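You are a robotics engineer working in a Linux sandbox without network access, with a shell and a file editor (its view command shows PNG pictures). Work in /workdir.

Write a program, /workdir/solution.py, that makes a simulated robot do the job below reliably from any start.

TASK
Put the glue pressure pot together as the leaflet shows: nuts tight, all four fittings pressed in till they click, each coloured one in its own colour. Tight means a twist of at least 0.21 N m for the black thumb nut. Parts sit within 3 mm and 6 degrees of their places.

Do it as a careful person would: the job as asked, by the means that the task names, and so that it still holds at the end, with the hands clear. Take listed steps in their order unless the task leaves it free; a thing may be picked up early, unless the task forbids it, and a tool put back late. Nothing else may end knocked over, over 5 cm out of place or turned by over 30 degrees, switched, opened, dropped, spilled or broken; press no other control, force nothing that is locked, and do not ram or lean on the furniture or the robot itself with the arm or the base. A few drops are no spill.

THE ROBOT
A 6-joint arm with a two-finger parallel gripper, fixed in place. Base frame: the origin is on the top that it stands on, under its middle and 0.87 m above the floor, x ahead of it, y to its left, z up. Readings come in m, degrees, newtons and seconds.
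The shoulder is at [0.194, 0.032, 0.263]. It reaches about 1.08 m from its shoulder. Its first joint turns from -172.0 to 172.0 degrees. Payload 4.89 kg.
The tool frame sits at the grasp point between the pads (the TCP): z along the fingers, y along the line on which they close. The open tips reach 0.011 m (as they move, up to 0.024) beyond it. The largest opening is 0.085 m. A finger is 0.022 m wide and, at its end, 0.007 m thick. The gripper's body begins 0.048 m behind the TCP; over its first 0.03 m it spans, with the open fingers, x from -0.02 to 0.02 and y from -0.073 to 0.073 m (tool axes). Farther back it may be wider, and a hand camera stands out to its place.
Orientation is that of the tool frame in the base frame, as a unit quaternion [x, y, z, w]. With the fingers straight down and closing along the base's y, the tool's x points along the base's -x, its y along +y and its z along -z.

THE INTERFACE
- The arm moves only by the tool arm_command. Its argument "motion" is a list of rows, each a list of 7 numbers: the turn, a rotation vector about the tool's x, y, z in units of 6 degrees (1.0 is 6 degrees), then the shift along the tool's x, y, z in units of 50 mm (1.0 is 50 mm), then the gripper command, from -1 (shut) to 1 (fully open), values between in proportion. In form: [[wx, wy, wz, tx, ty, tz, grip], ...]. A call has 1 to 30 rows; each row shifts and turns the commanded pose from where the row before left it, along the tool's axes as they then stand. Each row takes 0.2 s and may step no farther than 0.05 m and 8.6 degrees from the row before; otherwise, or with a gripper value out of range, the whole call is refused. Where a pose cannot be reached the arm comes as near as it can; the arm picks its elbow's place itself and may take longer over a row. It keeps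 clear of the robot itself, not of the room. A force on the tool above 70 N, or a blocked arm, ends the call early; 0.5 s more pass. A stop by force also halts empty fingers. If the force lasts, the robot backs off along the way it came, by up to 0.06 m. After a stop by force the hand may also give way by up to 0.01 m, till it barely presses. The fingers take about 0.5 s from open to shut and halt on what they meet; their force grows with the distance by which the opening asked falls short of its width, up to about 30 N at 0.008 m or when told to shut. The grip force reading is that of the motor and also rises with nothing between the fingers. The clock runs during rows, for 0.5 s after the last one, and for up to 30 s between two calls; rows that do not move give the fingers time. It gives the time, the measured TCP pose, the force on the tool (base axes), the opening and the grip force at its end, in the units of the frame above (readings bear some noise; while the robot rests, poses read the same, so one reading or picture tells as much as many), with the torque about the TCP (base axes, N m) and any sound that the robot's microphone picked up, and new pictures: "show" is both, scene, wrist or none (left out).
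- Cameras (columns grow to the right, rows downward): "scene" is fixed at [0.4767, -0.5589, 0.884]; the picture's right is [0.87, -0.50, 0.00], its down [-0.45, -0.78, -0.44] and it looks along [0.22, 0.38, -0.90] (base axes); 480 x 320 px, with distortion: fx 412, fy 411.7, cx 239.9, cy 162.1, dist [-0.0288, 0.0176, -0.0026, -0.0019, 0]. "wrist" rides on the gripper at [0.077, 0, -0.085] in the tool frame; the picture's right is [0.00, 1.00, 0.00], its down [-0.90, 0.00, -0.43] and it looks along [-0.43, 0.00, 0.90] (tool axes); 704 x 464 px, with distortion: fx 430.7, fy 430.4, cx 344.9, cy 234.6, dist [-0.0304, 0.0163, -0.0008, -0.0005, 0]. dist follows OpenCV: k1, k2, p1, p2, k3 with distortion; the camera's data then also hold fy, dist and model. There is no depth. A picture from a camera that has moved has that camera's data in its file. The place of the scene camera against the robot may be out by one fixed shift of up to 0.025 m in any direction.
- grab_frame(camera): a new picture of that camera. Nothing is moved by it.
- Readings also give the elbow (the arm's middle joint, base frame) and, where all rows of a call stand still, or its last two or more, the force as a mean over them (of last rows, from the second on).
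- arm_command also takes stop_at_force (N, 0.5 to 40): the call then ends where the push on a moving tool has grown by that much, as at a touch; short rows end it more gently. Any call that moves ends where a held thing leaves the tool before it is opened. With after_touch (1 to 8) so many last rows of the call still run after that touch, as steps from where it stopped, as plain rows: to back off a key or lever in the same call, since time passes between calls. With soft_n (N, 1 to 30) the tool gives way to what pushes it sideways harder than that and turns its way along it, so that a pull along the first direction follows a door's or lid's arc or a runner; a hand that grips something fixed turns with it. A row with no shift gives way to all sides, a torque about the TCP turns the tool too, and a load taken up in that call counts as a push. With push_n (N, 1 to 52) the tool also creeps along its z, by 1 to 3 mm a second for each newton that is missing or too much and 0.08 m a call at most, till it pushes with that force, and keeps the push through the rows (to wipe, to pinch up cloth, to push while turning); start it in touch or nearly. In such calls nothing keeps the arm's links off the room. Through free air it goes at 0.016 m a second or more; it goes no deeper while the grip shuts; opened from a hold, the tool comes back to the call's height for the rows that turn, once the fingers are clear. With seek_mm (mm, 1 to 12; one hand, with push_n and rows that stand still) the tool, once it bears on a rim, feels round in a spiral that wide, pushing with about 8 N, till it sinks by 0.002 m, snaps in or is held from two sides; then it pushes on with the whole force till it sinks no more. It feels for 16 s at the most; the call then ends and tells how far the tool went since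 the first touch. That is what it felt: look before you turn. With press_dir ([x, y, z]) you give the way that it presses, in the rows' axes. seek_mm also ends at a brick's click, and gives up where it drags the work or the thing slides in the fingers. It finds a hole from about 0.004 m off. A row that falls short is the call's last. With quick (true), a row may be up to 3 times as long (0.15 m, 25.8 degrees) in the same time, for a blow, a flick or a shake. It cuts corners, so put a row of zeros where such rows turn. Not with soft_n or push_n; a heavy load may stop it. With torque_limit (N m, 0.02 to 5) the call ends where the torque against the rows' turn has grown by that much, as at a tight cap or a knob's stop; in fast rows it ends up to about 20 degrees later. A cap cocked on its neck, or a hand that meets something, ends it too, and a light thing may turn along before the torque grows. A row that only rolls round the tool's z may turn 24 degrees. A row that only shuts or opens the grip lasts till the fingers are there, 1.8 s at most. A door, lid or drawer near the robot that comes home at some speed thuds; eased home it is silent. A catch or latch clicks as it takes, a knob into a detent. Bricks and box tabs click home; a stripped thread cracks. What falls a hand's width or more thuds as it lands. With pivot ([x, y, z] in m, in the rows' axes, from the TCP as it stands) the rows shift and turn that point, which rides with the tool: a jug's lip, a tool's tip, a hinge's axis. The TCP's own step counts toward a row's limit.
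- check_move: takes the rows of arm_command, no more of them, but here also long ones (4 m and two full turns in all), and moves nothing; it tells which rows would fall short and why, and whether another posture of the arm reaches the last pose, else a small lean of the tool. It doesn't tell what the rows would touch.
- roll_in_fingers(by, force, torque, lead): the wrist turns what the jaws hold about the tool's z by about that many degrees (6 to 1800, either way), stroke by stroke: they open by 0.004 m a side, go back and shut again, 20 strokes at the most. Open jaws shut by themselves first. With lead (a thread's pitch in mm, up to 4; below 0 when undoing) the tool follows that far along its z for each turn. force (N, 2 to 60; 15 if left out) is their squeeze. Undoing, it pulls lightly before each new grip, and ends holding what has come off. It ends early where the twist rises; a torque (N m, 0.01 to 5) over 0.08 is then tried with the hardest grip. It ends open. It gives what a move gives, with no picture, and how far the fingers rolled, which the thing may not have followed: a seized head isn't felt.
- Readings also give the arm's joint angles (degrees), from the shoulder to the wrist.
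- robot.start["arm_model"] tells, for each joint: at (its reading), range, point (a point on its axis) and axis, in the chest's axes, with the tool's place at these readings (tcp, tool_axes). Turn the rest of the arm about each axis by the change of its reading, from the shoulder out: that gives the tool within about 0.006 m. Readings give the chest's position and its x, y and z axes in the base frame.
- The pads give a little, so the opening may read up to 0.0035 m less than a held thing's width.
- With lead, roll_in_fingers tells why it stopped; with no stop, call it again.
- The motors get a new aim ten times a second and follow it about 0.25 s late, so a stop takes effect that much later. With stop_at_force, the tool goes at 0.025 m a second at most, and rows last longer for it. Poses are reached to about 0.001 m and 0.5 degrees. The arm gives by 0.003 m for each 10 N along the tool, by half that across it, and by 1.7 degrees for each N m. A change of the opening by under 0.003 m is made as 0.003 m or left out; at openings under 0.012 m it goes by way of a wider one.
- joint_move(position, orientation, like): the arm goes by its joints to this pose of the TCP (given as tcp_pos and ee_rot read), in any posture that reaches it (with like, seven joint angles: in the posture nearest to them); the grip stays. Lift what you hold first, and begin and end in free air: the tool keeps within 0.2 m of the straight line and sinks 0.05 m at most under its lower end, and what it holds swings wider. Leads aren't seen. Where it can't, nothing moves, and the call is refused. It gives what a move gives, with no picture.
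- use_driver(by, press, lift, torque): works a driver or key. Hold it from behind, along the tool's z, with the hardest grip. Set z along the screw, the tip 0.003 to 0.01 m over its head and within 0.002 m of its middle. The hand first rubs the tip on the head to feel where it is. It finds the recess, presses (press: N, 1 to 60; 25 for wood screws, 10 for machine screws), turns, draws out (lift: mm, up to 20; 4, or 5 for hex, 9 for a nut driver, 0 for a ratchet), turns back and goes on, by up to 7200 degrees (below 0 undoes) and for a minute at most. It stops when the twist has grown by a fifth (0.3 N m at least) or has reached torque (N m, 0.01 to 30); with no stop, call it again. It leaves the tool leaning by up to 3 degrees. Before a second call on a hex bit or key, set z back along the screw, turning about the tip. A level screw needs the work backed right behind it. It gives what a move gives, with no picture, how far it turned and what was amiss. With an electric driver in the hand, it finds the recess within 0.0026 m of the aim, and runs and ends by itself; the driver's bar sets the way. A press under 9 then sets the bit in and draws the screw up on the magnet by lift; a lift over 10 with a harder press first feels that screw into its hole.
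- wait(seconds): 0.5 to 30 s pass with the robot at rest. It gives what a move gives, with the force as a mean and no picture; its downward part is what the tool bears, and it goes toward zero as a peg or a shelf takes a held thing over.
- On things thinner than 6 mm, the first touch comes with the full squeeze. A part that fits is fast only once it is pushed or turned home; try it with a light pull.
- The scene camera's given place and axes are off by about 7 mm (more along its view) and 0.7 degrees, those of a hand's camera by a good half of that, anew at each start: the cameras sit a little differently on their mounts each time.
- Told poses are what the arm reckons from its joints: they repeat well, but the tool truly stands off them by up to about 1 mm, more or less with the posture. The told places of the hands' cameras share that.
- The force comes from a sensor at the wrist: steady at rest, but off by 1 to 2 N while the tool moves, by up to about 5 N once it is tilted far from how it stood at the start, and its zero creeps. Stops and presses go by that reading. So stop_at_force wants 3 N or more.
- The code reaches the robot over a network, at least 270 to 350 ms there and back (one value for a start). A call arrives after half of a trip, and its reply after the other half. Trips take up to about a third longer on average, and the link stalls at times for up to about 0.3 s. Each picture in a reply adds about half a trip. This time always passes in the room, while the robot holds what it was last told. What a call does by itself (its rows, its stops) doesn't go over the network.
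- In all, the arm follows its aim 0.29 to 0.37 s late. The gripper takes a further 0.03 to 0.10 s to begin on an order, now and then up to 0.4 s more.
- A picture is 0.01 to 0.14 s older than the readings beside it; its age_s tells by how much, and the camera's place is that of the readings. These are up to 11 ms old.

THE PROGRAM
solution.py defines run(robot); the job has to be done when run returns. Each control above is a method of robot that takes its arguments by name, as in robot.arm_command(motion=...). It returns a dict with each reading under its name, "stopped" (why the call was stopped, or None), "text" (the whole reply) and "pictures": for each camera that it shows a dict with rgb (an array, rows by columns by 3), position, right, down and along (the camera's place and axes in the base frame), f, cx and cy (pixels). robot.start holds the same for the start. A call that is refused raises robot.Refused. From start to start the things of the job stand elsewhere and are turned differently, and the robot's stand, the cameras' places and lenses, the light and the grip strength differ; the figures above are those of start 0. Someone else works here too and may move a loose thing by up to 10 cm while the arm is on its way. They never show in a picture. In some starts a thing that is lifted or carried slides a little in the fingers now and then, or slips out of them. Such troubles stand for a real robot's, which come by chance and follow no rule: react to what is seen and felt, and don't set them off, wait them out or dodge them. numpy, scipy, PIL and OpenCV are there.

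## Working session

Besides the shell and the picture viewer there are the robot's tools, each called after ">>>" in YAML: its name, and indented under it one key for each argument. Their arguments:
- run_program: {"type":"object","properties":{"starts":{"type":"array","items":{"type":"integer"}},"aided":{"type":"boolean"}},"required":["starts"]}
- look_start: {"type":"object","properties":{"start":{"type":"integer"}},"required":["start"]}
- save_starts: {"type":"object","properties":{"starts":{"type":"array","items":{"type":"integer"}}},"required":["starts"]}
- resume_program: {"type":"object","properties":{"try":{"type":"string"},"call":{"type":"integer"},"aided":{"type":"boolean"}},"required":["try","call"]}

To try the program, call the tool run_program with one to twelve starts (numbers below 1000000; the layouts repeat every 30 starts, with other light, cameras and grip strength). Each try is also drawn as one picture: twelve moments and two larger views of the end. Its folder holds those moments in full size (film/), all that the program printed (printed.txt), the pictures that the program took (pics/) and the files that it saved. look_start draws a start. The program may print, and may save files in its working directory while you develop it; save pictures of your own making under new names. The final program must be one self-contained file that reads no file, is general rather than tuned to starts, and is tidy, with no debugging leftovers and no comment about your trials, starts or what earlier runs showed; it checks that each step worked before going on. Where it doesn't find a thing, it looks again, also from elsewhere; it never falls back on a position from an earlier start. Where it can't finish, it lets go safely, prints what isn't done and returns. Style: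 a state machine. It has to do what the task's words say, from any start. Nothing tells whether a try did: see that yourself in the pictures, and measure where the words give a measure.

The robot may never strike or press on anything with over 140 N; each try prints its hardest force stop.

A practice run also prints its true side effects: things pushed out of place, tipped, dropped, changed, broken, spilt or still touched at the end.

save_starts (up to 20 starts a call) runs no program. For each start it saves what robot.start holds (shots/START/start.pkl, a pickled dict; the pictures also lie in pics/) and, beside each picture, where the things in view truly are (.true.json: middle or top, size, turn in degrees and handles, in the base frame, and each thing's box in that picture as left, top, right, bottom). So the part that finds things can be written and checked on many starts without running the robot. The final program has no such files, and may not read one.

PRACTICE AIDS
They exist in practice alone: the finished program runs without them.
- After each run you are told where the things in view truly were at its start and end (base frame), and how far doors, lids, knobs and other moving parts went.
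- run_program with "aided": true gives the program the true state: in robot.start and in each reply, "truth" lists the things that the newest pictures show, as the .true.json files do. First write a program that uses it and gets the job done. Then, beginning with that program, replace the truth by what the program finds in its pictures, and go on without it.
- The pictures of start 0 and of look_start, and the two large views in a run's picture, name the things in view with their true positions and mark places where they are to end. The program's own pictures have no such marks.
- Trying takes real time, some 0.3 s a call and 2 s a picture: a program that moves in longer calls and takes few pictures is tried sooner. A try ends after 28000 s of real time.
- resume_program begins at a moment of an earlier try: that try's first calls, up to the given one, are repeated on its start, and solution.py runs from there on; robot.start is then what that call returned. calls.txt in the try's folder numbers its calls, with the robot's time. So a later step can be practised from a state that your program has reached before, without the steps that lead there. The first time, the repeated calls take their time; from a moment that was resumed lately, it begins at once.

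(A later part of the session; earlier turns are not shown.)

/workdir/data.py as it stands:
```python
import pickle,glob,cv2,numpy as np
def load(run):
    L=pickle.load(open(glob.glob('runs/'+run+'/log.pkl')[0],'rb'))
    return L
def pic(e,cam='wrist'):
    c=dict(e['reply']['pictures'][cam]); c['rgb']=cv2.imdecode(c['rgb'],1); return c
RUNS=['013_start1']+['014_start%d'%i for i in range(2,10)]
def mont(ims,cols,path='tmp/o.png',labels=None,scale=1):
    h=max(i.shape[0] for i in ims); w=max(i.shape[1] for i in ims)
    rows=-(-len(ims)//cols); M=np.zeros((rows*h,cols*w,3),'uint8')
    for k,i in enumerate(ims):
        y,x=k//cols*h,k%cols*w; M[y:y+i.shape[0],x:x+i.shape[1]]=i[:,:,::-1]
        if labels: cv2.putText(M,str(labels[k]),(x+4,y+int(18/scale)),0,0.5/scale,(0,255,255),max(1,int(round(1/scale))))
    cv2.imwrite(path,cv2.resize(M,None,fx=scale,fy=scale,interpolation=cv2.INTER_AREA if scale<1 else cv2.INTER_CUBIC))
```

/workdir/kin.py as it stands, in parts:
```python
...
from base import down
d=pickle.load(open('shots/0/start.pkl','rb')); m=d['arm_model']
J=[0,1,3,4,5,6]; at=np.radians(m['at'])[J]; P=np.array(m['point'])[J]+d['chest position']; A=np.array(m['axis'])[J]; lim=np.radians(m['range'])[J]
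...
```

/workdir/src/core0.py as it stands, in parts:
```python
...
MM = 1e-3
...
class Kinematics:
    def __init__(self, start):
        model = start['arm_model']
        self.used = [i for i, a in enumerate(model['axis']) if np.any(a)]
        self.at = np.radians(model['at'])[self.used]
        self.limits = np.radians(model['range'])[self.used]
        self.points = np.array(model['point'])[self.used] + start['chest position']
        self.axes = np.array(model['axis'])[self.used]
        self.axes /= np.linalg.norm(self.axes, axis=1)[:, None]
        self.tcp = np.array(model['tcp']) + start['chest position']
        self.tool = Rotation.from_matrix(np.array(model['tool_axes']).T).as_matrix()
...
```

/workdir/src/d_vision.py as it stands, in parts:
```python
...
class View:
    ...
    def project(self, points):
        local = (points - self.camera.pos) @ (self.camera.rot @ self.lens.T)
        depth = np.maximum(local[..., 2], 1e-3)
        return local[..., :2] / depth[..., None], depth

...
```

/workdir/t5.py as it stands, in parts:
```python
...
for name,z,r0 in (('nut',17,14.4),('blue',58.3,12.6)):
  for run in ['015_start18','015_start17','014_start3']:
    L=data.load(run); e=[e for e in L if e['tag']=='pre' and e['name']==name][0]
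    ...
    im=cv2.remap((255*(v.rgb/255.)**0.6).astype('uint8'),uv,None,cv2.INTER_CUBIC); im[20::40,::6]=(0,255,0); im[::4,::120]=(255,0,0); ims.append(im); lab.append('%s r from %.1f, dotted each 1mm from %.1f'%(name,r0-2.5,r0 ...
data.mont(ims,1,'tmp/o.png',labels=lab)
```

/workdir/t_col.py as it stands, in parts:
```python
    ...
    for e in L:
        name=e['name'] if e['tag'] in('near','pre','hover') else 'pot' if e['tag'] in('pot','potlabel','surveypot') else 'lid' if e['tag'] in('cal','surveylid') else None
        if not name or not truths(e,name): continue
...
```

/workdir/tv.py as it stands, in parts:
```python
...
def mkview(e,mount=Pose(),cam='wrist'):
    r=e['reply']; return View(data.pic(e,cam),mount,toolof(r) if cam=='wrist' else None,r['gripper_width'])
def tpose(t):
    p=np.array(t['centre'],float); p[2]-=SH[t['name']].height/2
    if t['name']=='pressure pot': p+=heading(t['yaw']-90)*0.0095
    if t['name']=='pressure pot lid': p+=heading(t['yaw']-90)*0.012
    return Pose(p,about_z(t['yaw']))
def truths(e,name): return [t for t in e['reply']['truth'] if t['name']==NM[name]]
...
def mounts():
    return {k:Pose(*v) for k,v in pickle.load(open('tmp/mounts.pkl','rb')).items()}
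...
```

```bash
cd /workdir && grep -hE "^(tight|start|pull|press|SEEK)" runs/013_start1/printed.txt | cut -c1-260; grep -h "heard\|fingers rolled" runs/012_start1/printed.txt runs/011_start0/printed.txt runs/010_start0/printed.txt runs/009_start0/printed.txt | cut -c1-250 | head -8; python3 - <<'EOF'
import sys; sys.argv=['x']
from tv import *
M=mounts(); ims=[]
for run in ['015_start18','014_start3','015_start20']:
    L=data.load(run)
    for e in L:
        if e['tag']=='potlabel' or (e['tag']=='hover' and e['name']=='gauge'):
            v=mkview(e,M[run]); T=tpose(truths(e,'pot')[0]); T.pos[2]=-0.13
            A,Z=np.meshgrid(np.arange(180,360,0.3)*DEG,np.arange(110,0,-0.4))
            P=T(np.stack([54.6*np.cos(A),54.6*np.sin(A),Z],-1)*MM)
            im=cv2.remap(v.rgb,v.project(P)[0].astype(np.float32),None,cv2.INTER_CUBIC); im[::25,::6]=(0,255,0); im[::4,::100]=(255,0,0); ims.append(im)
data.mont(ims,2,'tmp/o.png')
for e in data.load('015_start18'):
    if 'heard' in e['reply']: print(e['tag'],repr(e['reply']['heard']))
d=pickle.load(open('shots/0/start.pkl','rb')); print(d['arm_model']['range'])
EOF
```

```text
SEEK -0.9      t126 err [0. 0. 0.] F [0.9, -0.4, -2.6] w 0.0259 35.8 the tool went since the first touch: [-0.0007, -0.0005, -0.0206] / stopped in row 3: it sank and bears again, or is held from two sides; 
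SEEK -0.4      t187 err [0. 0. 0.] F [-0.2, 0.5, 0.3] w 0.0204 35.5 the tool went since the first touch: [-0.001, 0.0014, -0.0004] / stopped in row 3: it sank and bears again, or is held from two sides; 
SEEK -0.7      t218 err [0. 0. 0.] F [0.6, 0.3, 0.9] w 0.0218 36.2 the tool went since the first touch: [-0.0014, 0.0012, -0.0001] / stopped in row 3: it sank and bears again, or is held from two sides; 
start -0.7     t249 err [0. 0. 0.] F [2.4, 3.4, 3.0] w 0.0296 35.2 
pull -0.7      t250 err [-0.1 -0.1 -3. ] F [1.6, 3.4, -1.7] w 0.0296 36.1 
start -0.8     t346 err [0. 0. 0.] F [2.1, 6.9, 5.1] w 0.0278 35.3 
pull -0.8      t347 err [0. 0. 0.] F [0.0, 4.0, 1.0] w 0.0278 35.8 stopped in row 4: the force on the tool changed by as much as was aske
start -1.2     t441 err [0. 0. 0.] F [2.8, 3.4, 4.0] w 0.0281 35.9 
pull -1.2      t442 err [0. 0. 0.] F [0.7, 1.4, 0.3] w 0.0281 35.9 stopped in row 4: the force on the tool changed by as much as was aske
tight0.10      t558 err [0. 0. 0.] F [0.5, 0.2, -0.4] w 0.0444 0.0 fingers rolled: 600.0 / strokes: 5
tight0.10      t603 err [0. 0. 0.] F [0.3, 0.0, -0.3] w 0.0444 0.3 fingers rolled: 600.0 / strokes: 5
tight0.10      t648 err [0. 0. 0.] F [0.4, 0.2, -0.6] w 0.0444 0.2 fingers rolled: 600.0 / strokes: 5
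tight0.32      t690 err [0. 0. 0.] F [0.2, -0.2, -0.4] w 0.0422 0.0 fingers rolled: 441.0 / strokes: 5 / stopped: the twist at the wrist rose to the torque asked for
tight0.32      t732 err [0. 0. 0.] F [0.0, -0.1, -0.6] w 0.0429 0.1 fingers rolled: 400.0 / strokes: 5 / stopped: the twist at the wrist rose to the torque asked for
tight0.32      t772 err [0. 0. 0.] F [0.1, 0.1, -0.2] w 0.0422 0.1 fingers rolled: 400.0 / strokes: 5 / stopped: the twist at the wrist rose to the torque asked for
tight0.32      t788 err [0. 0. 0.] F [0.0, 0.6, -0.2] w 0.0422 0.0 fingers rolled: 0.0 / strokes: 2 / stopped: the twist at the wrist rose to the torque asked for
tight0.32      t803 err [0. 0. 0.] F [-0.6, 0.3, -0.1] w 0.044 0.0 fingers rolled: 8.0 / strokes: 2 / stopped: the twist at the wrist rose to the torque asked for
tight0.32      t818 err [0. 0. 0.] F [0.0, 0.2, -0.5] w 0.0429 0.1 fingers rolled: 0.0 / strokes: 2 / stopped: the twist at the wrist rose to the torque asked for
tightened      t821 err [0.1 0.4 0.1] F [0.3, -0.3, -0.2] w 0.0429 0.1  | [0.73, -0.195, -0.002] yaw -30.0 tilt 0 inhand [-19.  11. 116.]
SEEK 0.4       t847 err [0. 0. 0.] F [-0.2, 0.1, 0.1] w 0.0207 35.9 the tool went since the first touch: [-0.0015, 0.0001, 0.0] / stopped in row 3: it sank and bears again, or is held from two sides; 
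press -0.9     t851 err [ 0.5 -0.1 11.7] F [-9.6, 4.9, 26.1] w 0.0207 36.2 heard: snap
press -3.0     t879 err [ 0.3 -0.5 10.8] F [-8.1, 1.7, 25.2] w 0.0259 35.7 heard: snap
press -0.9     t909 err [ 0.3 -0.1 10.5] F [-7.4, 3.9, 22.2] w 0.0396 36.5 
SEEK -0.2      t947 err [0. 0. 0.] F [3.2, 1.6, 1.4] w 0.0178 35.5 the tool went since the first touch: [-0.0013, -0.0002, 0.0003] / stopped in row 3: it sank and bears again, or is held from two sides; 
press -2.0     t950 err [ 1.2  0.3 11.2] F [-9.3, 3.4, 29.0] w 0.0178 36.2 heard: snap
press25 t 159.2 p [0.7258, -0.2368, 0.0395] q [-0.563, 0.827, -0.001, -0.003] F [-1.7, 0.2, -0.2] T [-0.01, -0.17, 0.0] w 0.0208 29.9 | heard: snap / stopped in row 13: the force on the tool changed by as much as was asked; the commanded pose now lie
press20 t 193.2 p [0.7022, -0.205, 0.0435] q [0.434, 0.901, 0.0, 0.001] F [-0.1, 1.2, -0.3] T [-0.11, -0.03, -0.01] w 0.026 30.0 | heard: snap / stopped in row 12: the force on the tool changed by as much as was asked; the commanded pose now lies on 
roll t 192.7 p [0.6507, -0.2476, 0.0332] q [0.967, 0.255, -0.007, -0.003] F [0.1, 0.0, -0.2] T [0.02, 0.01, 0.0] w 0.0428 0.0 | mean force: [-0.1, 0.15, -0.05] / fingers rolled: 900.0 / strokes: 6 | None ['mean force', 'fingers rolled', 'strokes']
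fingers rolled: 900.0
roll t 256.1 p [0.6507, -0.2472, 0.0305] q [0.967, 0.253, -0.003, -0.007] F [0.2, -0.2, -0.5] T [0.03, 0.03, 0.01] w 0.042 0.1 | mean force: [0.0, -0.19, -0.39] / fingers rolled: 900.0 / strokes: 6 | None ['mean force', 'fingers rolled', 'strokes']
fingers rolled: 900.0
roll t 293.6 p [0.6506, -0.2469, 0.0298] q [0.902, 0.432, 0.0, -0.009] F [0.1, -0.3, 0.2] T [0.05, 0.02, 0.0] w 0.042 0.0 | mean force: [0.06, 0.21, 0.01] / fingers rolled: 358.0 / strokes: 4 / stopped: the twist at the wrist rose to the torque asked
fingers rolled: 358.0
[[-170.0, 170.0], [-95.0, 112.0], [0.0, 0.0], [2.0, 164.0], [-66.0, 273.0], [-170.0, 170.0], [-175.0, 175.0]]
```

View /workdir/tmp/o.png

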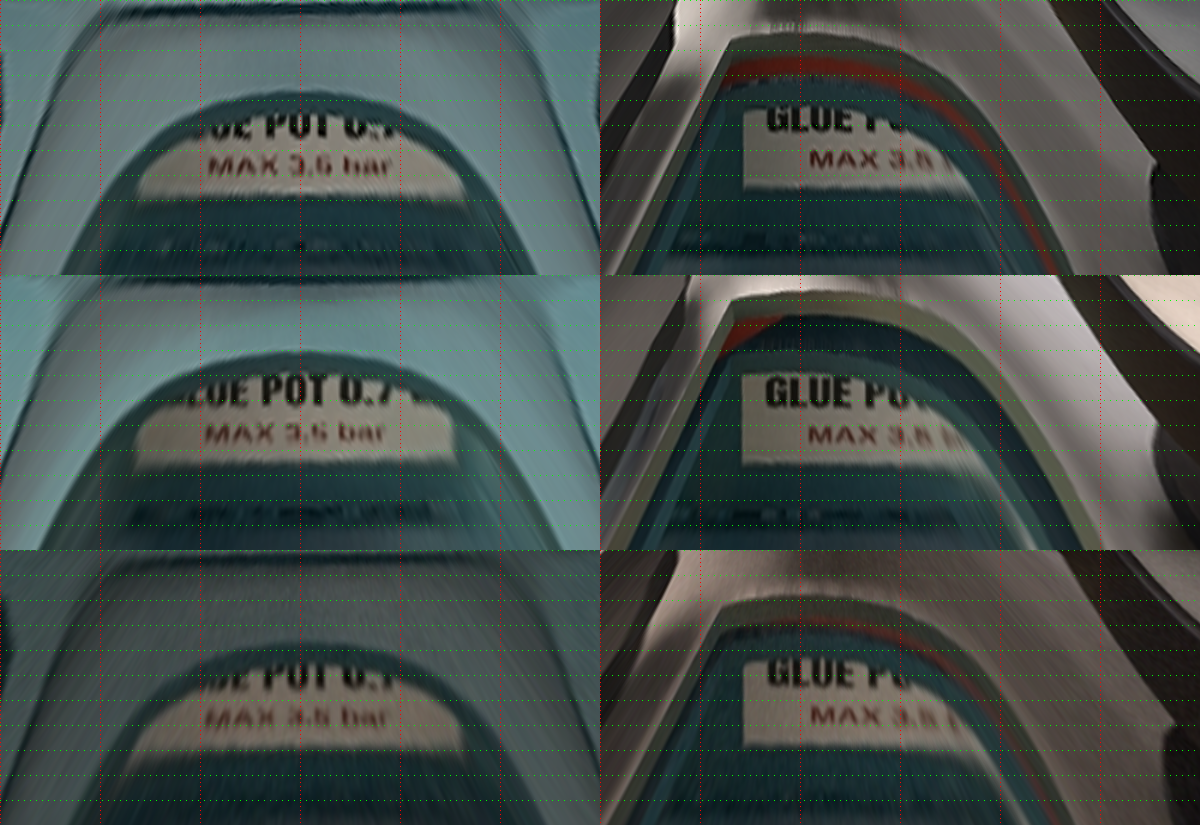

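```bash
cd /workdir && ls && wc -l src/* && cat src/a_geometry.py src/b_hand.py src/c_shapes.py
```

```text
ba2.py
ba_gen.py
ba_lid.py
base.py
body.py
chk.py
data.py
ev.sh
fing.py
hand.py
kin.py
last.sh
mont.py
pics
runs
shots
show.py
slides.py
solution.py
src
start0
t2.py
t3.py
t4.py
t5.py
t_cal.py
t_col.py
t_col2.py
t_dim.py
t_find.py
t_hand.py
t_hand2.py
tmp
tv.py
vis.py
  109 src/a_geometry.py
  171 src/aided.py
   15 src/b_hand.py
  176 src/c_shapes.py
  161 src/core0.py
  244 src/d_vision.py
  876 total
import math
from dataclasses import dataclass
from functools import cached_property, lru_cache

import cv2
import numpy as np
from scipy.spatial.transform import Rotation

MM = 1e-3
DEG = math.pi / 180
UP = np.array([0.0, 0.0, 1.0])
FLIP = np.diag([-1.0, 1.0, -1.0])


# ---------------------------------------------------------------- geometry

def turn(vector):
    return cv2.Rodrigues(np.asarray(vector, float))[0]


def turn_of(rot):
    return Rotation.from_matrix(rot).as_rotvec()


def about_z(degrees):
    c, s = math.cos(degrees * DEG), math.sin(degrees * DEG)
    return np.array([[c, -s, 0], [s, c, 0], [0, 0, 1]])


def heading(degrees):
    return about_z(degrees)[:, 0]


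def bearing_of(vector):
    return math.atan2(vector[1], vector[0]) / DEG


def wrap(angle, period=360.0):
    return (angle + period / 2) % period - period / 2


def length(vector):
    return float(np.linalg.norm(vector))


def unit(vectors):
    return vectors / (np.linalg.norm(vectors, axis=-1, keepdims=True) + 1e-12)


def align(a, b):
    """The rotation vector that takes direction a to direction b."""
    axis = np.cross(a, b)
    if length(axis) < 1e-9:
        return np.zeros(3) if a @ b > 0 else math.pi * unit(np.cross(a, [1.0, 0.1, 0.0]))
    return unit(axis) * math.atan2(length(axis), a @ b)


def hand(yaw, lean=0.0):
    """Fingers down, the camera behind them as seen along yaw; lean tips them forward."""
    return about_z(yaw) @ turn([0, -lean * DEG, 0]) @ FLIP


def split(rot):
    """A tool orientation as its yaw and the rotation vector of its lean."""
    lean = align(-UP, rot[:, 2])
    return bearing_of((turn(-lean) @ rot @ FLIP)[:, 0]), lean


def disc(radius, step):
    """Level offsets on a square grid, out to a radius."""
    line = np.arange(-(radius // step), radius // step + 1) * step
    grid = np.stack(np.meshgrid(line, line, [0.0]), -1).reshape(-1, 3)
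    return grid[np.linalg.norm(grid, axis=1) <= radius + 1e-9]


class Pose:
    def __init__(self, pos=(0, 0, 0), rot=np.eye(3)):
        self.pos, self.rot = np.array(pos, float), rot

    def __matmul__(self, other):
        return Pose(self(other.pos), self.rot @ other.rot)

    def __call__(self, points):
        return np.asarray(points) @ self.rot.T + self.pos

    def __add__(self, shift):
        return Pose(self.pos + shift, self.rot)

    def turned(self, vector, about):
        rot = turn(vector)
        return Pose(about + rot @ (self.pos - about), rot @ self.rot)

    @property
    def inverse(self):
        return Pose(-self.rot.T @ self.pos, self.rot.T)

    @property
    def axis(self):
        return self.rot[:, 2]

    @property
    def tilt(self):
        return math.acos(np.clip(self.rot[2, 2], -1, 1)) / DEG

    @property
    def yaw(self):
        return bearing_of((turn(align(self.axis, UP)) @ self.rot)[:, 0])


# ---------------------------------------------------------------- the hand's own shape

def tip(width):
    """How far the finger tips reach beyond the TCP."""
    return float(np.interp(width / MM, [17, 30, 42, 64, 85], [24, 23.4, 22, 18, 11])) * MM


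def finger_boxes(width):
    """Boxes (x, x, y, y, z, z, point spacing) in mm round the fingers, in the tool frame."""
    half, end = width / MM / 2, tip(width) / MM
    sections = ((11, 7, end - 10, end, 5), (11, 13, -20, end - 10, 7), (18, 35, -48, -20, 12))
    return [(-x, x, *sorted((side * half, side * (half + out))), back, front, pitch)
            for side in (-1, 1) for x, out, back, front, pitch in sections]


# ---------------------------------------------------------------- shapes of the parts

@dataclass(frozen=True)
class Tube:
    """A piece of a part, in mm, parallel to the part's axis and `out` away from it toward `at`."""
    radius: float
    bottom: float
    top: float
    colour: str = None
    bore: float = 0.0
    out: float = 0.0
    at: float = 0.0
    corners: int = 0        # a hexagon or a fluted knob, with its corners at `peak`
    peak: float = 0.0
    fillets: tuple = (0, 0)
    face: str = None        # the colour of the top, where the wall only mirrors what is near
    filler: bool = False    # takes up room, but has no edge of its own

    def rim(self, radius, shares):
        """Points at these shares of the way round, and the outward directions there."""
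        spokes = lambda share: np.c_[np.sin(share * 2 * math.pi), np.cos(share * 2 * math.pi), 0 * share]
        points, outward = spokes(shares) * radius, spokes(shares)
        if self.corners and radius == self.radius:
            side, along = np.divmod(shares * 2 * self.corners, 1)
            a, b = (spokes(k / 2 / self.corners) * np.where(k % 2, radius, self.peak)[:, None] for k in (side, side + 1))
            points, outward = a + (b - a) * along[:, None], unit(np.cross(UP, b - a))
        return heading(self.at) * self.out + points, outward


def spaced(span, pitch, least):
    count = max(least, round(span / pitch))
    return (np.arange(count) + 0.5) / count


class Shape:
    """A part's outline and coloured skin, as a camera would see them."""

    def __init__(self, *tubes):
        self.tubes = tubes
        self.table = MM * np.array([[*heading(t.at)[:2] * t.out, t.bore, t.radius, t.bottom, t.top] for t in tubes])
        self.height = self.table[:, 5].max()
        self.middle = UP * self.height / 2
        self.radius = max(t.out + max(t.radius, t.peak) for t in tubes) * MM
        self.pitch = max(1.5, self.radius / MM / 16)
        self.rims = np.concatenate([rows for tube in tubes if not tube.filler for rows in self.trace(tube)])
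        self.skin = np.concatenate([self.paint(tube) for tube in tubes])
        self.hull = MM * np.concatenate([t.rim(t.radius, spaced(t.radius, 1.2, 12))[0] + UP * z
                                         for t in tubes for z in (t.bottom, t.top)])

    def trace(self, tube):
        """Rows of point, outward direction, way of the face and fillet along a tube's open rims."""
        for z, way, fillet in zip((tube.bottom, tube.top), (-1, 1), tube.fillets):
            for radius, side in ((tube.radius, 1), (tube.bore, -1))[:2 if tube.bore else 1]:
                points, outward = tube.rim(radius, spaced(radius * 6, self.pitch, 12) if side < 0 or not tube.corners
                                           else spaced(0, 1, 48))
                points, outward = (points + UP * z) * MM, outward * side
                rows = np.c_[points, outward, np.tile([way, fillet * MM], (len(points), 1))]
                yield rows[~self.contains(points + 0.2 * MM * (outward - way * UP))]

    def paint(self, tube):
        """Rows of point, outward direction and colour number on a tube's faces and wall."""
        rows, pitch = [], 2.5 * self.pitch
        for z, way, colour in ((tube.bottom, -1, tube.colour), (tube.top, 1, tube.face or tube.colour)):
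            for share in spaced(tube.radius - tube.bore, pitch, 1) if colour else ():
                radius = tube.bore + (tube.radius - tube.bore) * share
                points = tube.rim(radius, spaced(radius * 6, pitch, 6))[0] + UP * z
                rows += [[*p * MM, 0, 0, way, COLOURS.index(colour)] for p in points]
        for share in spaced(tube.top - tube.bottom, pitch, 1) if tube.colour and not tube.face == tube.colour else ():
            points, out = tube.rim(tube.radius, spaced(tube.radius * 6, pitch, 8))
            points += UP * (tube.bottom + (tube.top - tube.bottom) * share)
            rows += [[*p * MM, *o, COLOURS.index(tube.colour)] for p, o in zip(points, out)]
        return np.array(rows).reshape(-1, 7)

    def contains(self, points):
        x, y, bore, radius, bottom, top = self.table.T
        radial, z = np.hypot(points[:, :1] - x, points[:, 1:2] - y), points[:, 2:]
        return ((radial >= bore) & (radial < radius) & (z > bottom) & (z < top)).any(axis=1)

    def hides(self, points, eye):
        """Which of the points lie behind the shape, seen from the eye (both in its own frame)."""
        x, y, bore, radius, bottom, top = self.table.T
        ray = unit(eye - points) + 1e-9
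        dx, dy, flat = points[:, :1] - x, points[:, 1:2] - y, (ray[:, :2] ** 2).sum(1, keepdims=True)
        middle = -(dx * ray[:, :1] + dy * ray[:, 1:2]) / flat
        miss = dx ** 2 + dy ** 2 - middle ** 2 * flat
        outer, inner = (np.sqrt(np.maximum(r ** 2 - miss, 0) / flat) for r in (radius - 0.1 * MM, bore + 0.1 * MM))
        ends = np.stack([bottom + 0.1 * MM - points[:, 2:], top - 0.1 * MM - points[:, 2:]]) / ray[:, 2:]
        enter = np.maximum(np.maximum(ends.min(0), middle - outer), 0)
        leave = np.minimum(ends.max(0), middle + outer)
        return ((enter < leave) & ((enter < middle - inner) | (leave > middle + inner))).any(axis=1)

    def outline(self, eye):
        """Rows of point and direction along the edges that show."""
        rims = self.rims[~self.hides(self.rims[:, :3], eye)]
        points, outward, facing, fillet = rims[:, :3], rims[:, 3:6], rims[:, 6:7] * UP, rims[:, 7:]
        along, sight = np.cross(UP, outward), eye - points
        grazed = unit(np.cross(along, sight))
        grazed *= np.sign((grazed * (outward + facing)).sum(1, keepdims=True))
        shows = (fillet[:, 0] == 0) | ((sight * outward).sum(1) * (sight * facing).sum(1) < 0)
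        walls = []
        for tube in self.tubes:
            to_eye = eye / MM - heading(tube.at) * tube.out
            if tube.filler or length(to_eye[:2]) < tube.radius:
                continue
            grazing = 90 - bearing_of(to_eye) + np.array([-1, 1]) * math.acos(tube.radius / length(to_eye[:2])) / DEG
            shares = np.round(grazing / 360 * tube.corners) / tube.corners if tube.corners else grazing / 360
            feet = tube.rim(tube.radius, np.arange(6) / 6 if tube.corners == 6 else shares % 1)[0]
            low, high = tube.bottom + tube.fillets[0], tube.top - tube.fillets[1]
            walls += [[x * MM, y * MM, (low + (high - low) * share) * MM, 0, 0, 1]
                      for x, y, _ in feet for share in spaced(high - low, 1.5 * self.pitch, 1)]
        walls = np.reshape(walls, (-1, 6))
        return np.r_[np.c_[points + fillet * (grazed - outward - facing), along][shows], walls[~self.hides(walls[:, :3], eye)]]

    def surface(self, eye):
        rows = self.skin[(unit(eye - self.skin[:, :3]) * self.skin[:, 3:6]).sum(1) > 0.25]
        return rows[~self.hides(rows[:, :3], eye)]


STUDS = (90, 210, 330)
STUD_CIRCLE = 76
PORTS = {'red': 30, 'blue': 150, 'dark': 270}
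PORT_CIRCLE = 40


def lugs(radius, bottom, top, **more):
    return [tube for at in STUDS for tube in (
        Tube(radius, bottom, top, out=STUD_CIRCLE, at=at, **more),
        Tube(7, bottom, top, out=63, at=at, filler=True),
        *(Tube(8, bottom, top, out=out, at=at + side * swing, filler=True)
          for side in (-1, 1) for out, swing in ((63, 9), (73, 9.8))))]


COLOURS = ('red', 'blue', 'yellow', 'teal', 'steel', 'dark', 'mesh')
POT = Shape(Tube(69.8, 0, 6, 'teal'), Tube(54.5, 6, 14, filler=True), Tube(54.5, 14, 110, 'teal', bore=50.1),
            Tube(23.1, 14, 20, 'steel', bore=18.9), Tube(63.9, 99, 105, 'teal', bore=54.4),
            *lugs(12.3, 99, 105, colour='teal'),
            *(Tube(3.9, 105, 136.4, face='steel', out=STUD_CIRCLE, at=at) for at in STUDS))
LID = Shape(Tube(63.8, 0, 8), Tube(13, 8, 30, bore=5.2), *lugs(12.4, 0, 8, bore=4.75, face='steel'),
            *(Tube(10.9, 8, 14, colour, bore=5.2, out=PORT_CIRCLE, at=at) for colour, at in PORTS.items()))
STRAINER = Shape(Tube(17.1, 0, 66, 'mesh'), Tube(18, 66, 76, 'yellow', bore=8.8))
GASKET = Shape(Tube(63.5, 0, 8, 'red', bore=55.2))
WASHER = Shape(Tube(11, 0, 8, 'steel', bore=4.4, face='steel'))
NUT = Shape(Tube(8.3, 0, 6, 'dark', bore=4.05), Tube(13.85, 6, 17, 'dark', bore=4.05, corners=12, peak=14.9))
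STEM = Tube(4.75, 0, 13, 'yellow', fillets=(1.5, 0))
RISER = Shape(Tube(4.85, 0, 71.2), Tube(10.4, 71.2, 89.2, 'yellow', corners=6, peak=12),
              Tube(3.9, 89.2, 107, 'yellow', fillets=(0, 1.5)))
REGULATOR = Shape(STEM, Tube(11.9, 13, 35.4), Tube(12.5, 35.4, 59, 'blue', corners=12, peak=13.1, fillets=(1.8, 2)))
GAUGE = Shape(STEM, Tube(8, 13, 23.6, 'yellow', corners=6, peak=9.2),
              Tube(19.9, 23.6, 42.7, 'dark', fillets=(1.2, 1.2)), Tube(18.1, 42.7, 43, face='steel'))
VALVE = Shape(STEM, Tube(8.66, 13, 22.8, 'yellow', corners=6, peak=10), Tube(8.85, 22.8, 47, 'red', fillets=(0, 2.5)))


@dataclass(frozen=True, eq=False)
class Kind:
    """A sort of part, with the patch of colour that it is spotted by (place and radius in mm)."""
    name: str
    shape: Shape
    colour: str
    patch: tuple
    size: float
    period: float = 0


POT_KIND = Kind('pot', POT, 'teal', (0, 0, 90), 50, 120)
KINDS = dict(pot=POT_KIND,
 strainer=Kind('strainer', STRAINER, 'yellow', (0, 0, 73), 18),
 gasket=Kind('gasket', GASKET, 'red', (0, 0, 6), 63),
 lid=Kind('lid', LID, 'blue', (*heading(PORTS['blue'])[:2] * PORT_CIRCLE, 14), 11, 360),
 washer=Kind('washer', WASHER, 'steel', (0, 0, 6), 11),
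 nut=Kind('nut', NUT, 'dark', (0, 0, 12), 14, 30),
 riser=Kind('riser', RISER, 'yellow', (0, 0, 85), 12, 60),
 blue=Kind('regulator', REGULATOR, 'blue', (0, 0, 50), 13, 30),
 gauge=Kind('gauge', GAUGE, 'steel', (0, 0, 40), 18),
 red=Kind('valve', VALVE, 'red', (0, 0, 36), 10, 60))
```

```bash
cd /workdir && cat src/d_vision.py
```

```text
# ---------------------------------------------------------------- seeing

def ramp(value, low, high):
    return np.clip((value - low) / (high - low), 0, 1)


class View:
    """A picture without its distortion, with the camera's place and what the fingers cover."""

    def __init__(self, picture, mount=Pose(), tool=None, width=None):
        self.lens = np.array([[picture['f'], 0, picture['cx']], [0, picture['fy'], picture['cy']], [0, 0, 1]])
        self.rows, self.columns = picture['rgb'].shape[:2]
        maps = cv2.initUndistortRectifyMap(self.lens, np.array(picture['dist'], float), None, self.lens,
                                           (self.columns, self.rows), cv2.CV_32FC1)
        self.rgb = cv2.remap(picture['rgb'], *maps, cv2.INTER_CUBIC, borderMode=cv2.BORDER_REPLICATE)
        axes = np.array([picture[name] for name in ('right', 'down', 'along')]).T
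        self.told = Pose(picture['position'], Rotation.from_matrix(axes).as_matrix())
        self.camera = self.told @ mount
        self.tool, self.width = tool, width

    @cached_property
    def smooth(self):
        return cv2.GaussianBlur(self.rgb.astype(np.float32), (0, 0), 0.7)

    @cached_property
    def shade(self):
        return np.sqrt(self.smooth + 8)

    @cached_property
    def edges(self):
        """For eight directions, how surely an edge runs across each pixel (0 to 1)."""
        dx, dy = (cv2.Sobel(self.shade, -1, *order, scale=1 / 8) for order in ((1, 0), (0, 1)))
        across = [np.linalg.norm(dx * math.cos(a) + dy * math.sin(a), axis=2) for a in np.arange(8) * math.pi / 8]
        sharp = [np.maximum(across[k] - across[k - 4] - 0.02, 0) for k in range(8)]
        return np.array([cv2.GaussianBlur(s / (s + 0.12), (0, 0), 0.8) for s in sharp])

    @cached_property
    def colours(self):
        """How well each pixel fits each of the COLOURS (0 to 1)."""
        r, g, b = np.moveaxis(np.log(self.smooth + 6), -1, 0)
        warm, cool, light = r - g, b - g, self.smooth.max(axis=2)
        light = light / np.percentile(light, 65)
        red, blue, yellow = ramp(warm + cool / 2, 0.2, 0.38), ramp(cool, 0.08, 0.2), ramp(-cool, 0.55, 0.75)
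        grey = ramp(np.hypot(warm - 0.05, cool + 0.06), 0.3, 0.17)
        return np.array([red, blue, yellow * (1 - red), ramp(-warm, 0.04, 0.14) * ramp(cool, -0.17, -0.08) * (1 - blue),
                         grey * ramp(light, 0.25, 0.45),
                         np.maximum(ramp(light, 0.48, 0.33), grey * ramp(light, 0.9, 0.68)) * (1 - red) * (1 - blue),
                         ramp(light, 0.9, 0.65) * (1 - red) * (1 - blue)])

    @cached_property
    def covered(self):
        """The depth from which on the fingers cover each pixel."""
        depth = np.full((self.rows, self.columns), np.inf, np.float32)
        if self.tool is not None:
            for box in finger_boxes(self.width):
                limits = np.reshape(box[:6], (3, 2)) + [-0.7, 0.7]
                corners = self.tool(np.stack(np.meshgrid(*limits), -1).reshape(-1, 3) * MM)
                mask = np.zeros(depth.shape, np.uint8)
                cv2.fillConvexPoly(mask, cv2.convexHull(self.project(corners)[0].round().astype(np.int32)), 1)
                v, u = np.nonzero(mask)
                rays = np.c_[u, v, np.ones(len(u))] @ (self.tool.rot.T @ self.camera.rot @ np.linalg.inv(self.lens)).T
                near = ((limits.T[:, None] * MM - self.tool.inverse(self.camera.pos)) / (rays + 1e-9)).min(0).max(1)
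                depth[v, u] = np.minimum(depth[v, u], near)
        return depth

    def project(self, points):
        local = (points - self.camera.pos) @ (self.camera.rot @ self.lens.T)
        depth = np.maximum(local[..., 2], 1e-3)
        return local[..., :2] / depth[..., None], depth

    def pixels(self, points):
        """The row and column of each point, and whether it shows in the picture."""
        uv, depth = self.project(points)
        u, v = np.moveaxis(uv + 0.5, -1, 0).astype(int)
        inside = (u > 3) & (u < self.columns - 4) & (v > 3) & (v < self.rows - 4)
        u, v = u * inside, v * inside
        return v, u, inside & (depth < self.covered[v, u])

    def normals(self, points, directions):
        along = unit(self.project(points + directions * 0.2 * MM)[0] - self.project(points)[0])
        return np.c_[along[:, 1], -along[:, 0]]

    def unhidden(self, points, others):
        free = np.ones(len(points), bool)
        for shape, pose in others:
            free &= ~shape.hides(pose.inverse(points), pose.inverse(self.camera.pos))
        return free

    def outline(self, shape, pose, others=()):
        rows = shape.outline(pose.inverse(self.camera.pos))
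        rows = rows[self.unhidden(pose(rows[:, :3]), others)]
        points = pose(rows[:, :3])
        return points, self.normals(points, rows[:, 3:] @ pose.rot.T)

    def rate(self, shape, pose, shifts=np.zeros((1, 3)), others=(), most=400, coloured=True):
        """How well the picture shows the shape at a pose, moved by each of the shifts (0 to 1)."""
        points, normals = self.outline(shape, pose, others)
        skin = shape.surface(pose.inverse(self.camera.pos))
        skin = skin[self.unhidden(pose(skin[:, :3]), others)]
        slants = np.round(np.arctan2(normals[:, 1], normals[:, 0]) / math.pi * 8).astype(int) % 8
        score = np.ones(len(shifts))
        cues = (self.edges, slants, points), (self.colours, skin[:, 6].astype(int), pose(skin[:, :3]))
        for maps, layers, spots in cues[:1 + coloured]:
            chosen = np.random.default_rng(0).permutation(len(spots))[:most]
            v, u, shows = self.pixels(spots[chosen] + shifts[:, None])
            score *= (maps[layers[chosen], v, u] * shows).sum(1) / np.maximum(shows.sum(1), 0.6 * len(chosen) + 1)
        return score

    def match(self, shape, pose, window, others=()):
        """Outline points, how far off the picture's edge is at each (px), its weight, and px per m of movement."""
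        points, normals = self.outline(shape, pose, others)
        shows = self.pixels(points)[2]
        points, normals = points[shows], normals[shows]
        if not len(points):
            return points, np.zeros(0), np.zeros(0), points
        uv, depth = self.project(points)
        steps = np.arange(-window - 1, window + 1.1, 0.5)
        line = (uv[:, None] + normals[:, None] * steps[:, None]).astype(np.float32)
        profile = cv2.remap(self.shade, line, None, cv2.INTER_CUBIC, borderMode=cv2.BORDER_REPLICATE)
        slope = np.linalg.norm(profile[:, 2:] - profile[:, :-2], axis=2)
        left, middle, right = slope[:, :-2], slope[:, 1:-1], slope[:, 2:]
        strength = middle ** 2 / (middle ** 2 + 0.2) * (middle >= left) * (middle > right)
        best = np.arange(len(uv)), np.argmax(strength * np.exp(-0.7 * (steps[2:-2] / window) ** 2), axis=1)
        offset = steps[2:-2][best[1]] + 0.25 * ((left - right) / np.minimum(left - 2 * middle + right, -1e-6))[best].clip(-1, 1)
        gain = np.c_[normals, -(normals * uv).sum(1)] @ self.lens @ self.camera.rot.T / depth[:, None]
        return points, offset, strength[best], gain


def spots(view, kind, centre, reach, count):
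    """Rays toward the likeliest patches of a part's colour that are within reach of a place."""
    shrink = max(1.0, kind.size * MM * view.lens[0, 0] / view.project(centre)[1] / 3)
    colour = view.colours[COLOURS.index(kind.colour)] * np.isinf(view.covered)
    colour = cv2.resize(colour, None, fx=1 / shrink, fy=1 / shrink, interpolation=cv2.INTER_AREA)
    stands_out = np.subtract(*(cv2.GaussianBlur(colour, (0, 0), blur, borderType=cv2.BORDER_CONSTANT) for blur in (2.2, 6)))
    v, u = np.nonzero((stands_out == cv2.dilate(stands_out, np.ones((5, 5)))) & (stands_out > 0.012))
    rays = unit(np.c_[(u + 0.5) * shrink, (v + 0.5) * shrink, np.ones(len(u))] @ np.linalg.inv(view.lens).T) @ view.camera.rot.T
    near = (np.linalg.norm(np.cross(rays, centre - view.camera.pos), axis=1) < reach) & (rays[:, 2] < -0.3)
    return rays[near][np.argsort(-stands_out[v, u][near])[:count]]


def attitudes(kind, tilts):
    """Orientations to try for a part that rests with any of these tilts."""
    step = min(15, 0.35 / kind.shape.radius)
    return [about_z(yaw) @ turn([0, tilt * DEG, 0]) for tilt in tilts
            for yaw in (np.arange(0, 360, step) if tilt % 180 else np.arange(0, kind.period or 1, min(step, kind.period / 4 or 1)))]


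def settle(view, shape, pose, across, along, others=(), most=150):
    """The best-rated pose within a distance across the line of sight and another along it, with its rating."""
    sight = pose(shape.middle) - view.camera.pos
    pixel = length(sight) / view.lens[0, 0]
    deeper = length(sight) * 3 * pixel / shape.radius
    depths = np.arange(-(along // deeper), along // deeper + 1) * deeper
    shifts = disc(across, max(1.5 * pixel, across / 16)) @ turn(align(UP, -unit(sight))).T
    shifts = (shifts + depths[:, None, None] * unit(sight)).reshape(-1, 3)
    scores = view.rate(shape, pose, shifts, others, most)
    return scores.max(), pose + shifts[scores.argmax()]


def find(view, kind, place, reach, spread=12 * MM, tilts=(0,), others=(), count=5):
    """(rating, pose) for parts of a kind that rest within reach of a place and about at its height, best first."""
    shape, patch, found = kind.shape, np.array(kind.patch) * MM, []
    for ray in spots(view, kind, place + UP * patch[2] * (max(tilts) == 0), reach + kind.size * MM, count):
        trials = []
        for rot in attitudes(kind, tilts):
            height = place[2] + ((patch - shape.hull) @ rot[2]).max()
            pose = Pose(view.camera.pos + ray * (height - view.camera.pos[2]) / ray[2] - rot @ patch, rot)
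            trials.append(settle(view, shape, pose, 0.8 * kind.size * MM, spread, others, 80))
        for _, pose in sorted(trials, key=lambda trial: -trial[0])[:4]:
            pose = settle(view, shape, pose, kind.size * MM / 8, 10 * MM, others)[1]
            lean = 0.01 if pose.tilt % 180 < 1 else 6
            pose = fit([view], shape, pose, (3, 3, 1.5, lean, lean, 6), others)
            found.append((view.rate(shape, pose, others=others)[0], pose))
    distinct = []
    for score, pose in sorted(found, key=lambda entry: -entry[0]):
        if all(length(pose(shape.middle) - other(shape.middle)) > 1.5 * shape.radius for _, other in distinct):
            distinct.append((score, pose))
    return distinct


def in_hand(view, kind, expected):
    """The pose of a held part, which may have slid, tipped or spun between the pads, and how well it shows."""
    shape, tool, trials = kind.shape, view.tool, []
    pads = tool(UP * (tip(view.width) - 6 * MM))
    slides = np.stack(np.meshgrid(np.arange(-14, 14.1, 0.5), 0, np.arange(-4, 16, 0.5)), -1).reshape(-1, 3)
    droops = np.arange(-6, 10, 1.5) * np.sign(tool.inverse(expected.pos)[1]) if shape is GASKET else [0]
    spins = np.arange(0, kind.period, kind.period / 5) if 0 < kind.period < 100 else [0]
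    for angle in np.arange(-18, 19, 2 if shape.radius > 0.03 else 3):
        poses = [expected.turned(tool.rot @ [droop * DEG, angle * DEG, 0], pads) @ Pose(rot=about_z(spin))
                 for droop in droops for spin in spins]
        scores = np.array([view.rate(shape, pose, slides @ tool.rot.T * MM, most=120, coloured=False) for pose in poses])
        scores *= 1 - 0.008 * np.linalg.norm(slides, axis=1)
        which, slide = np.unravel_index(scores.argmax(), scores.shape)
        trials.append(poses[which] + tool.rot @ slides[slide] * MM)
    rated = []
    for pose in trials + [expected]:
        slack = (1.5, 0.5, 1.5, 3 if shape is GASKET else 1, 2, 3)
        pose = fit([view], shape, pose, slack, axes=tool.rot, expected=expected, windows=(5, 4, 3, 2, 2))
        _, offset, weight, _ = view.match(shape, pose, 3)
        support = weight * np.exp(-(offset / 1.2) ** 2)
        moved = length(pose(shape.middle) - expected(shape.middle)) / MM + length(align(pose.axis, expected.axis)) / DEG
        rated.append(((support - 0.25).sum() * (1 - 0.06 * math.log(1 + moved / 2)), support.mean(), pose))
    return max(rated, key=lambda entry: entry[0])[1:]


def equations(views, shape, pose, centre, window, others):
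    """Weighted edge offsets, and how they change with the part's pose and with the camera's mount."""
    rows = []
    for view in views:
        points, offset, weight, gain = view.match(shape, pose, window, others)
        weight = np.sqrt(weight / (1 + (offset / (0.35 * window)) ** 2) ** 2)
        mount = -np.c_[gain @ view.camera.rot, np.cross(points - view.camera.pos, gain) @ view.camera.rot]
        rows.append(np.c_[offset, gain, np.cross(points - centre, gain), mount] * weight[:, None])
    rows = np.concatenate(rows)
    return rows[:, 0], rows[:, 1:7], rows[:, 7:]


def fit(views, shape, pose, slack, others=(), axes=np.eye(3), expected=None, windows=(4, 3, 2, 2, 1.5, 1.5)):
    """The pose that lays the outline on the pictures' edges; slack is its usual error (mm, degrees) along the axes."""
    scale = np.kron(np.eye(2), axes) * (np.array(slack) * np.repeat([MM, DEG], 3))
    expected = expected or pose
    for window in windows:
        centre = pose(shape.middle)
        moved = np.linalg.solve(scale, np.r_[centre - expected(shape.middle), align(expected.axis, pose.axis)])
        pull = 4 / (1 + (moved / 3) ** 2)
        offset, change, _ = equations(views, shape, pose, centre, window, others)
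        change = change @ scale
        step = scale @ np.linalg.solve(change.T @ change + np.diag(pull), change.T @ offset - pull * moved)
        pose = pose.turned(step[3:], centre) + step[:3]
    return pose


def calibrate(views, shape, pose, mount, windows):
    """The camera's true place on the hand, and the pose of a level part that all the views show."""
    for window in windows:
        for view in views:
            view.camera = view.told @ mount
        offset, change, remount = equations(views, shape, pose, pose.pos, window, ())
        step = np.linalg.lstsq(np.c_[change[:, [0, 1, 2, 5]], remount], offset, rcond=None)[0]
        pose = pose.turned(UP * step[3], pose.pos) + step[:3]
        mount = mount @ Pose(step[4:7], turn(step[7:]))
    return mount, pose
```

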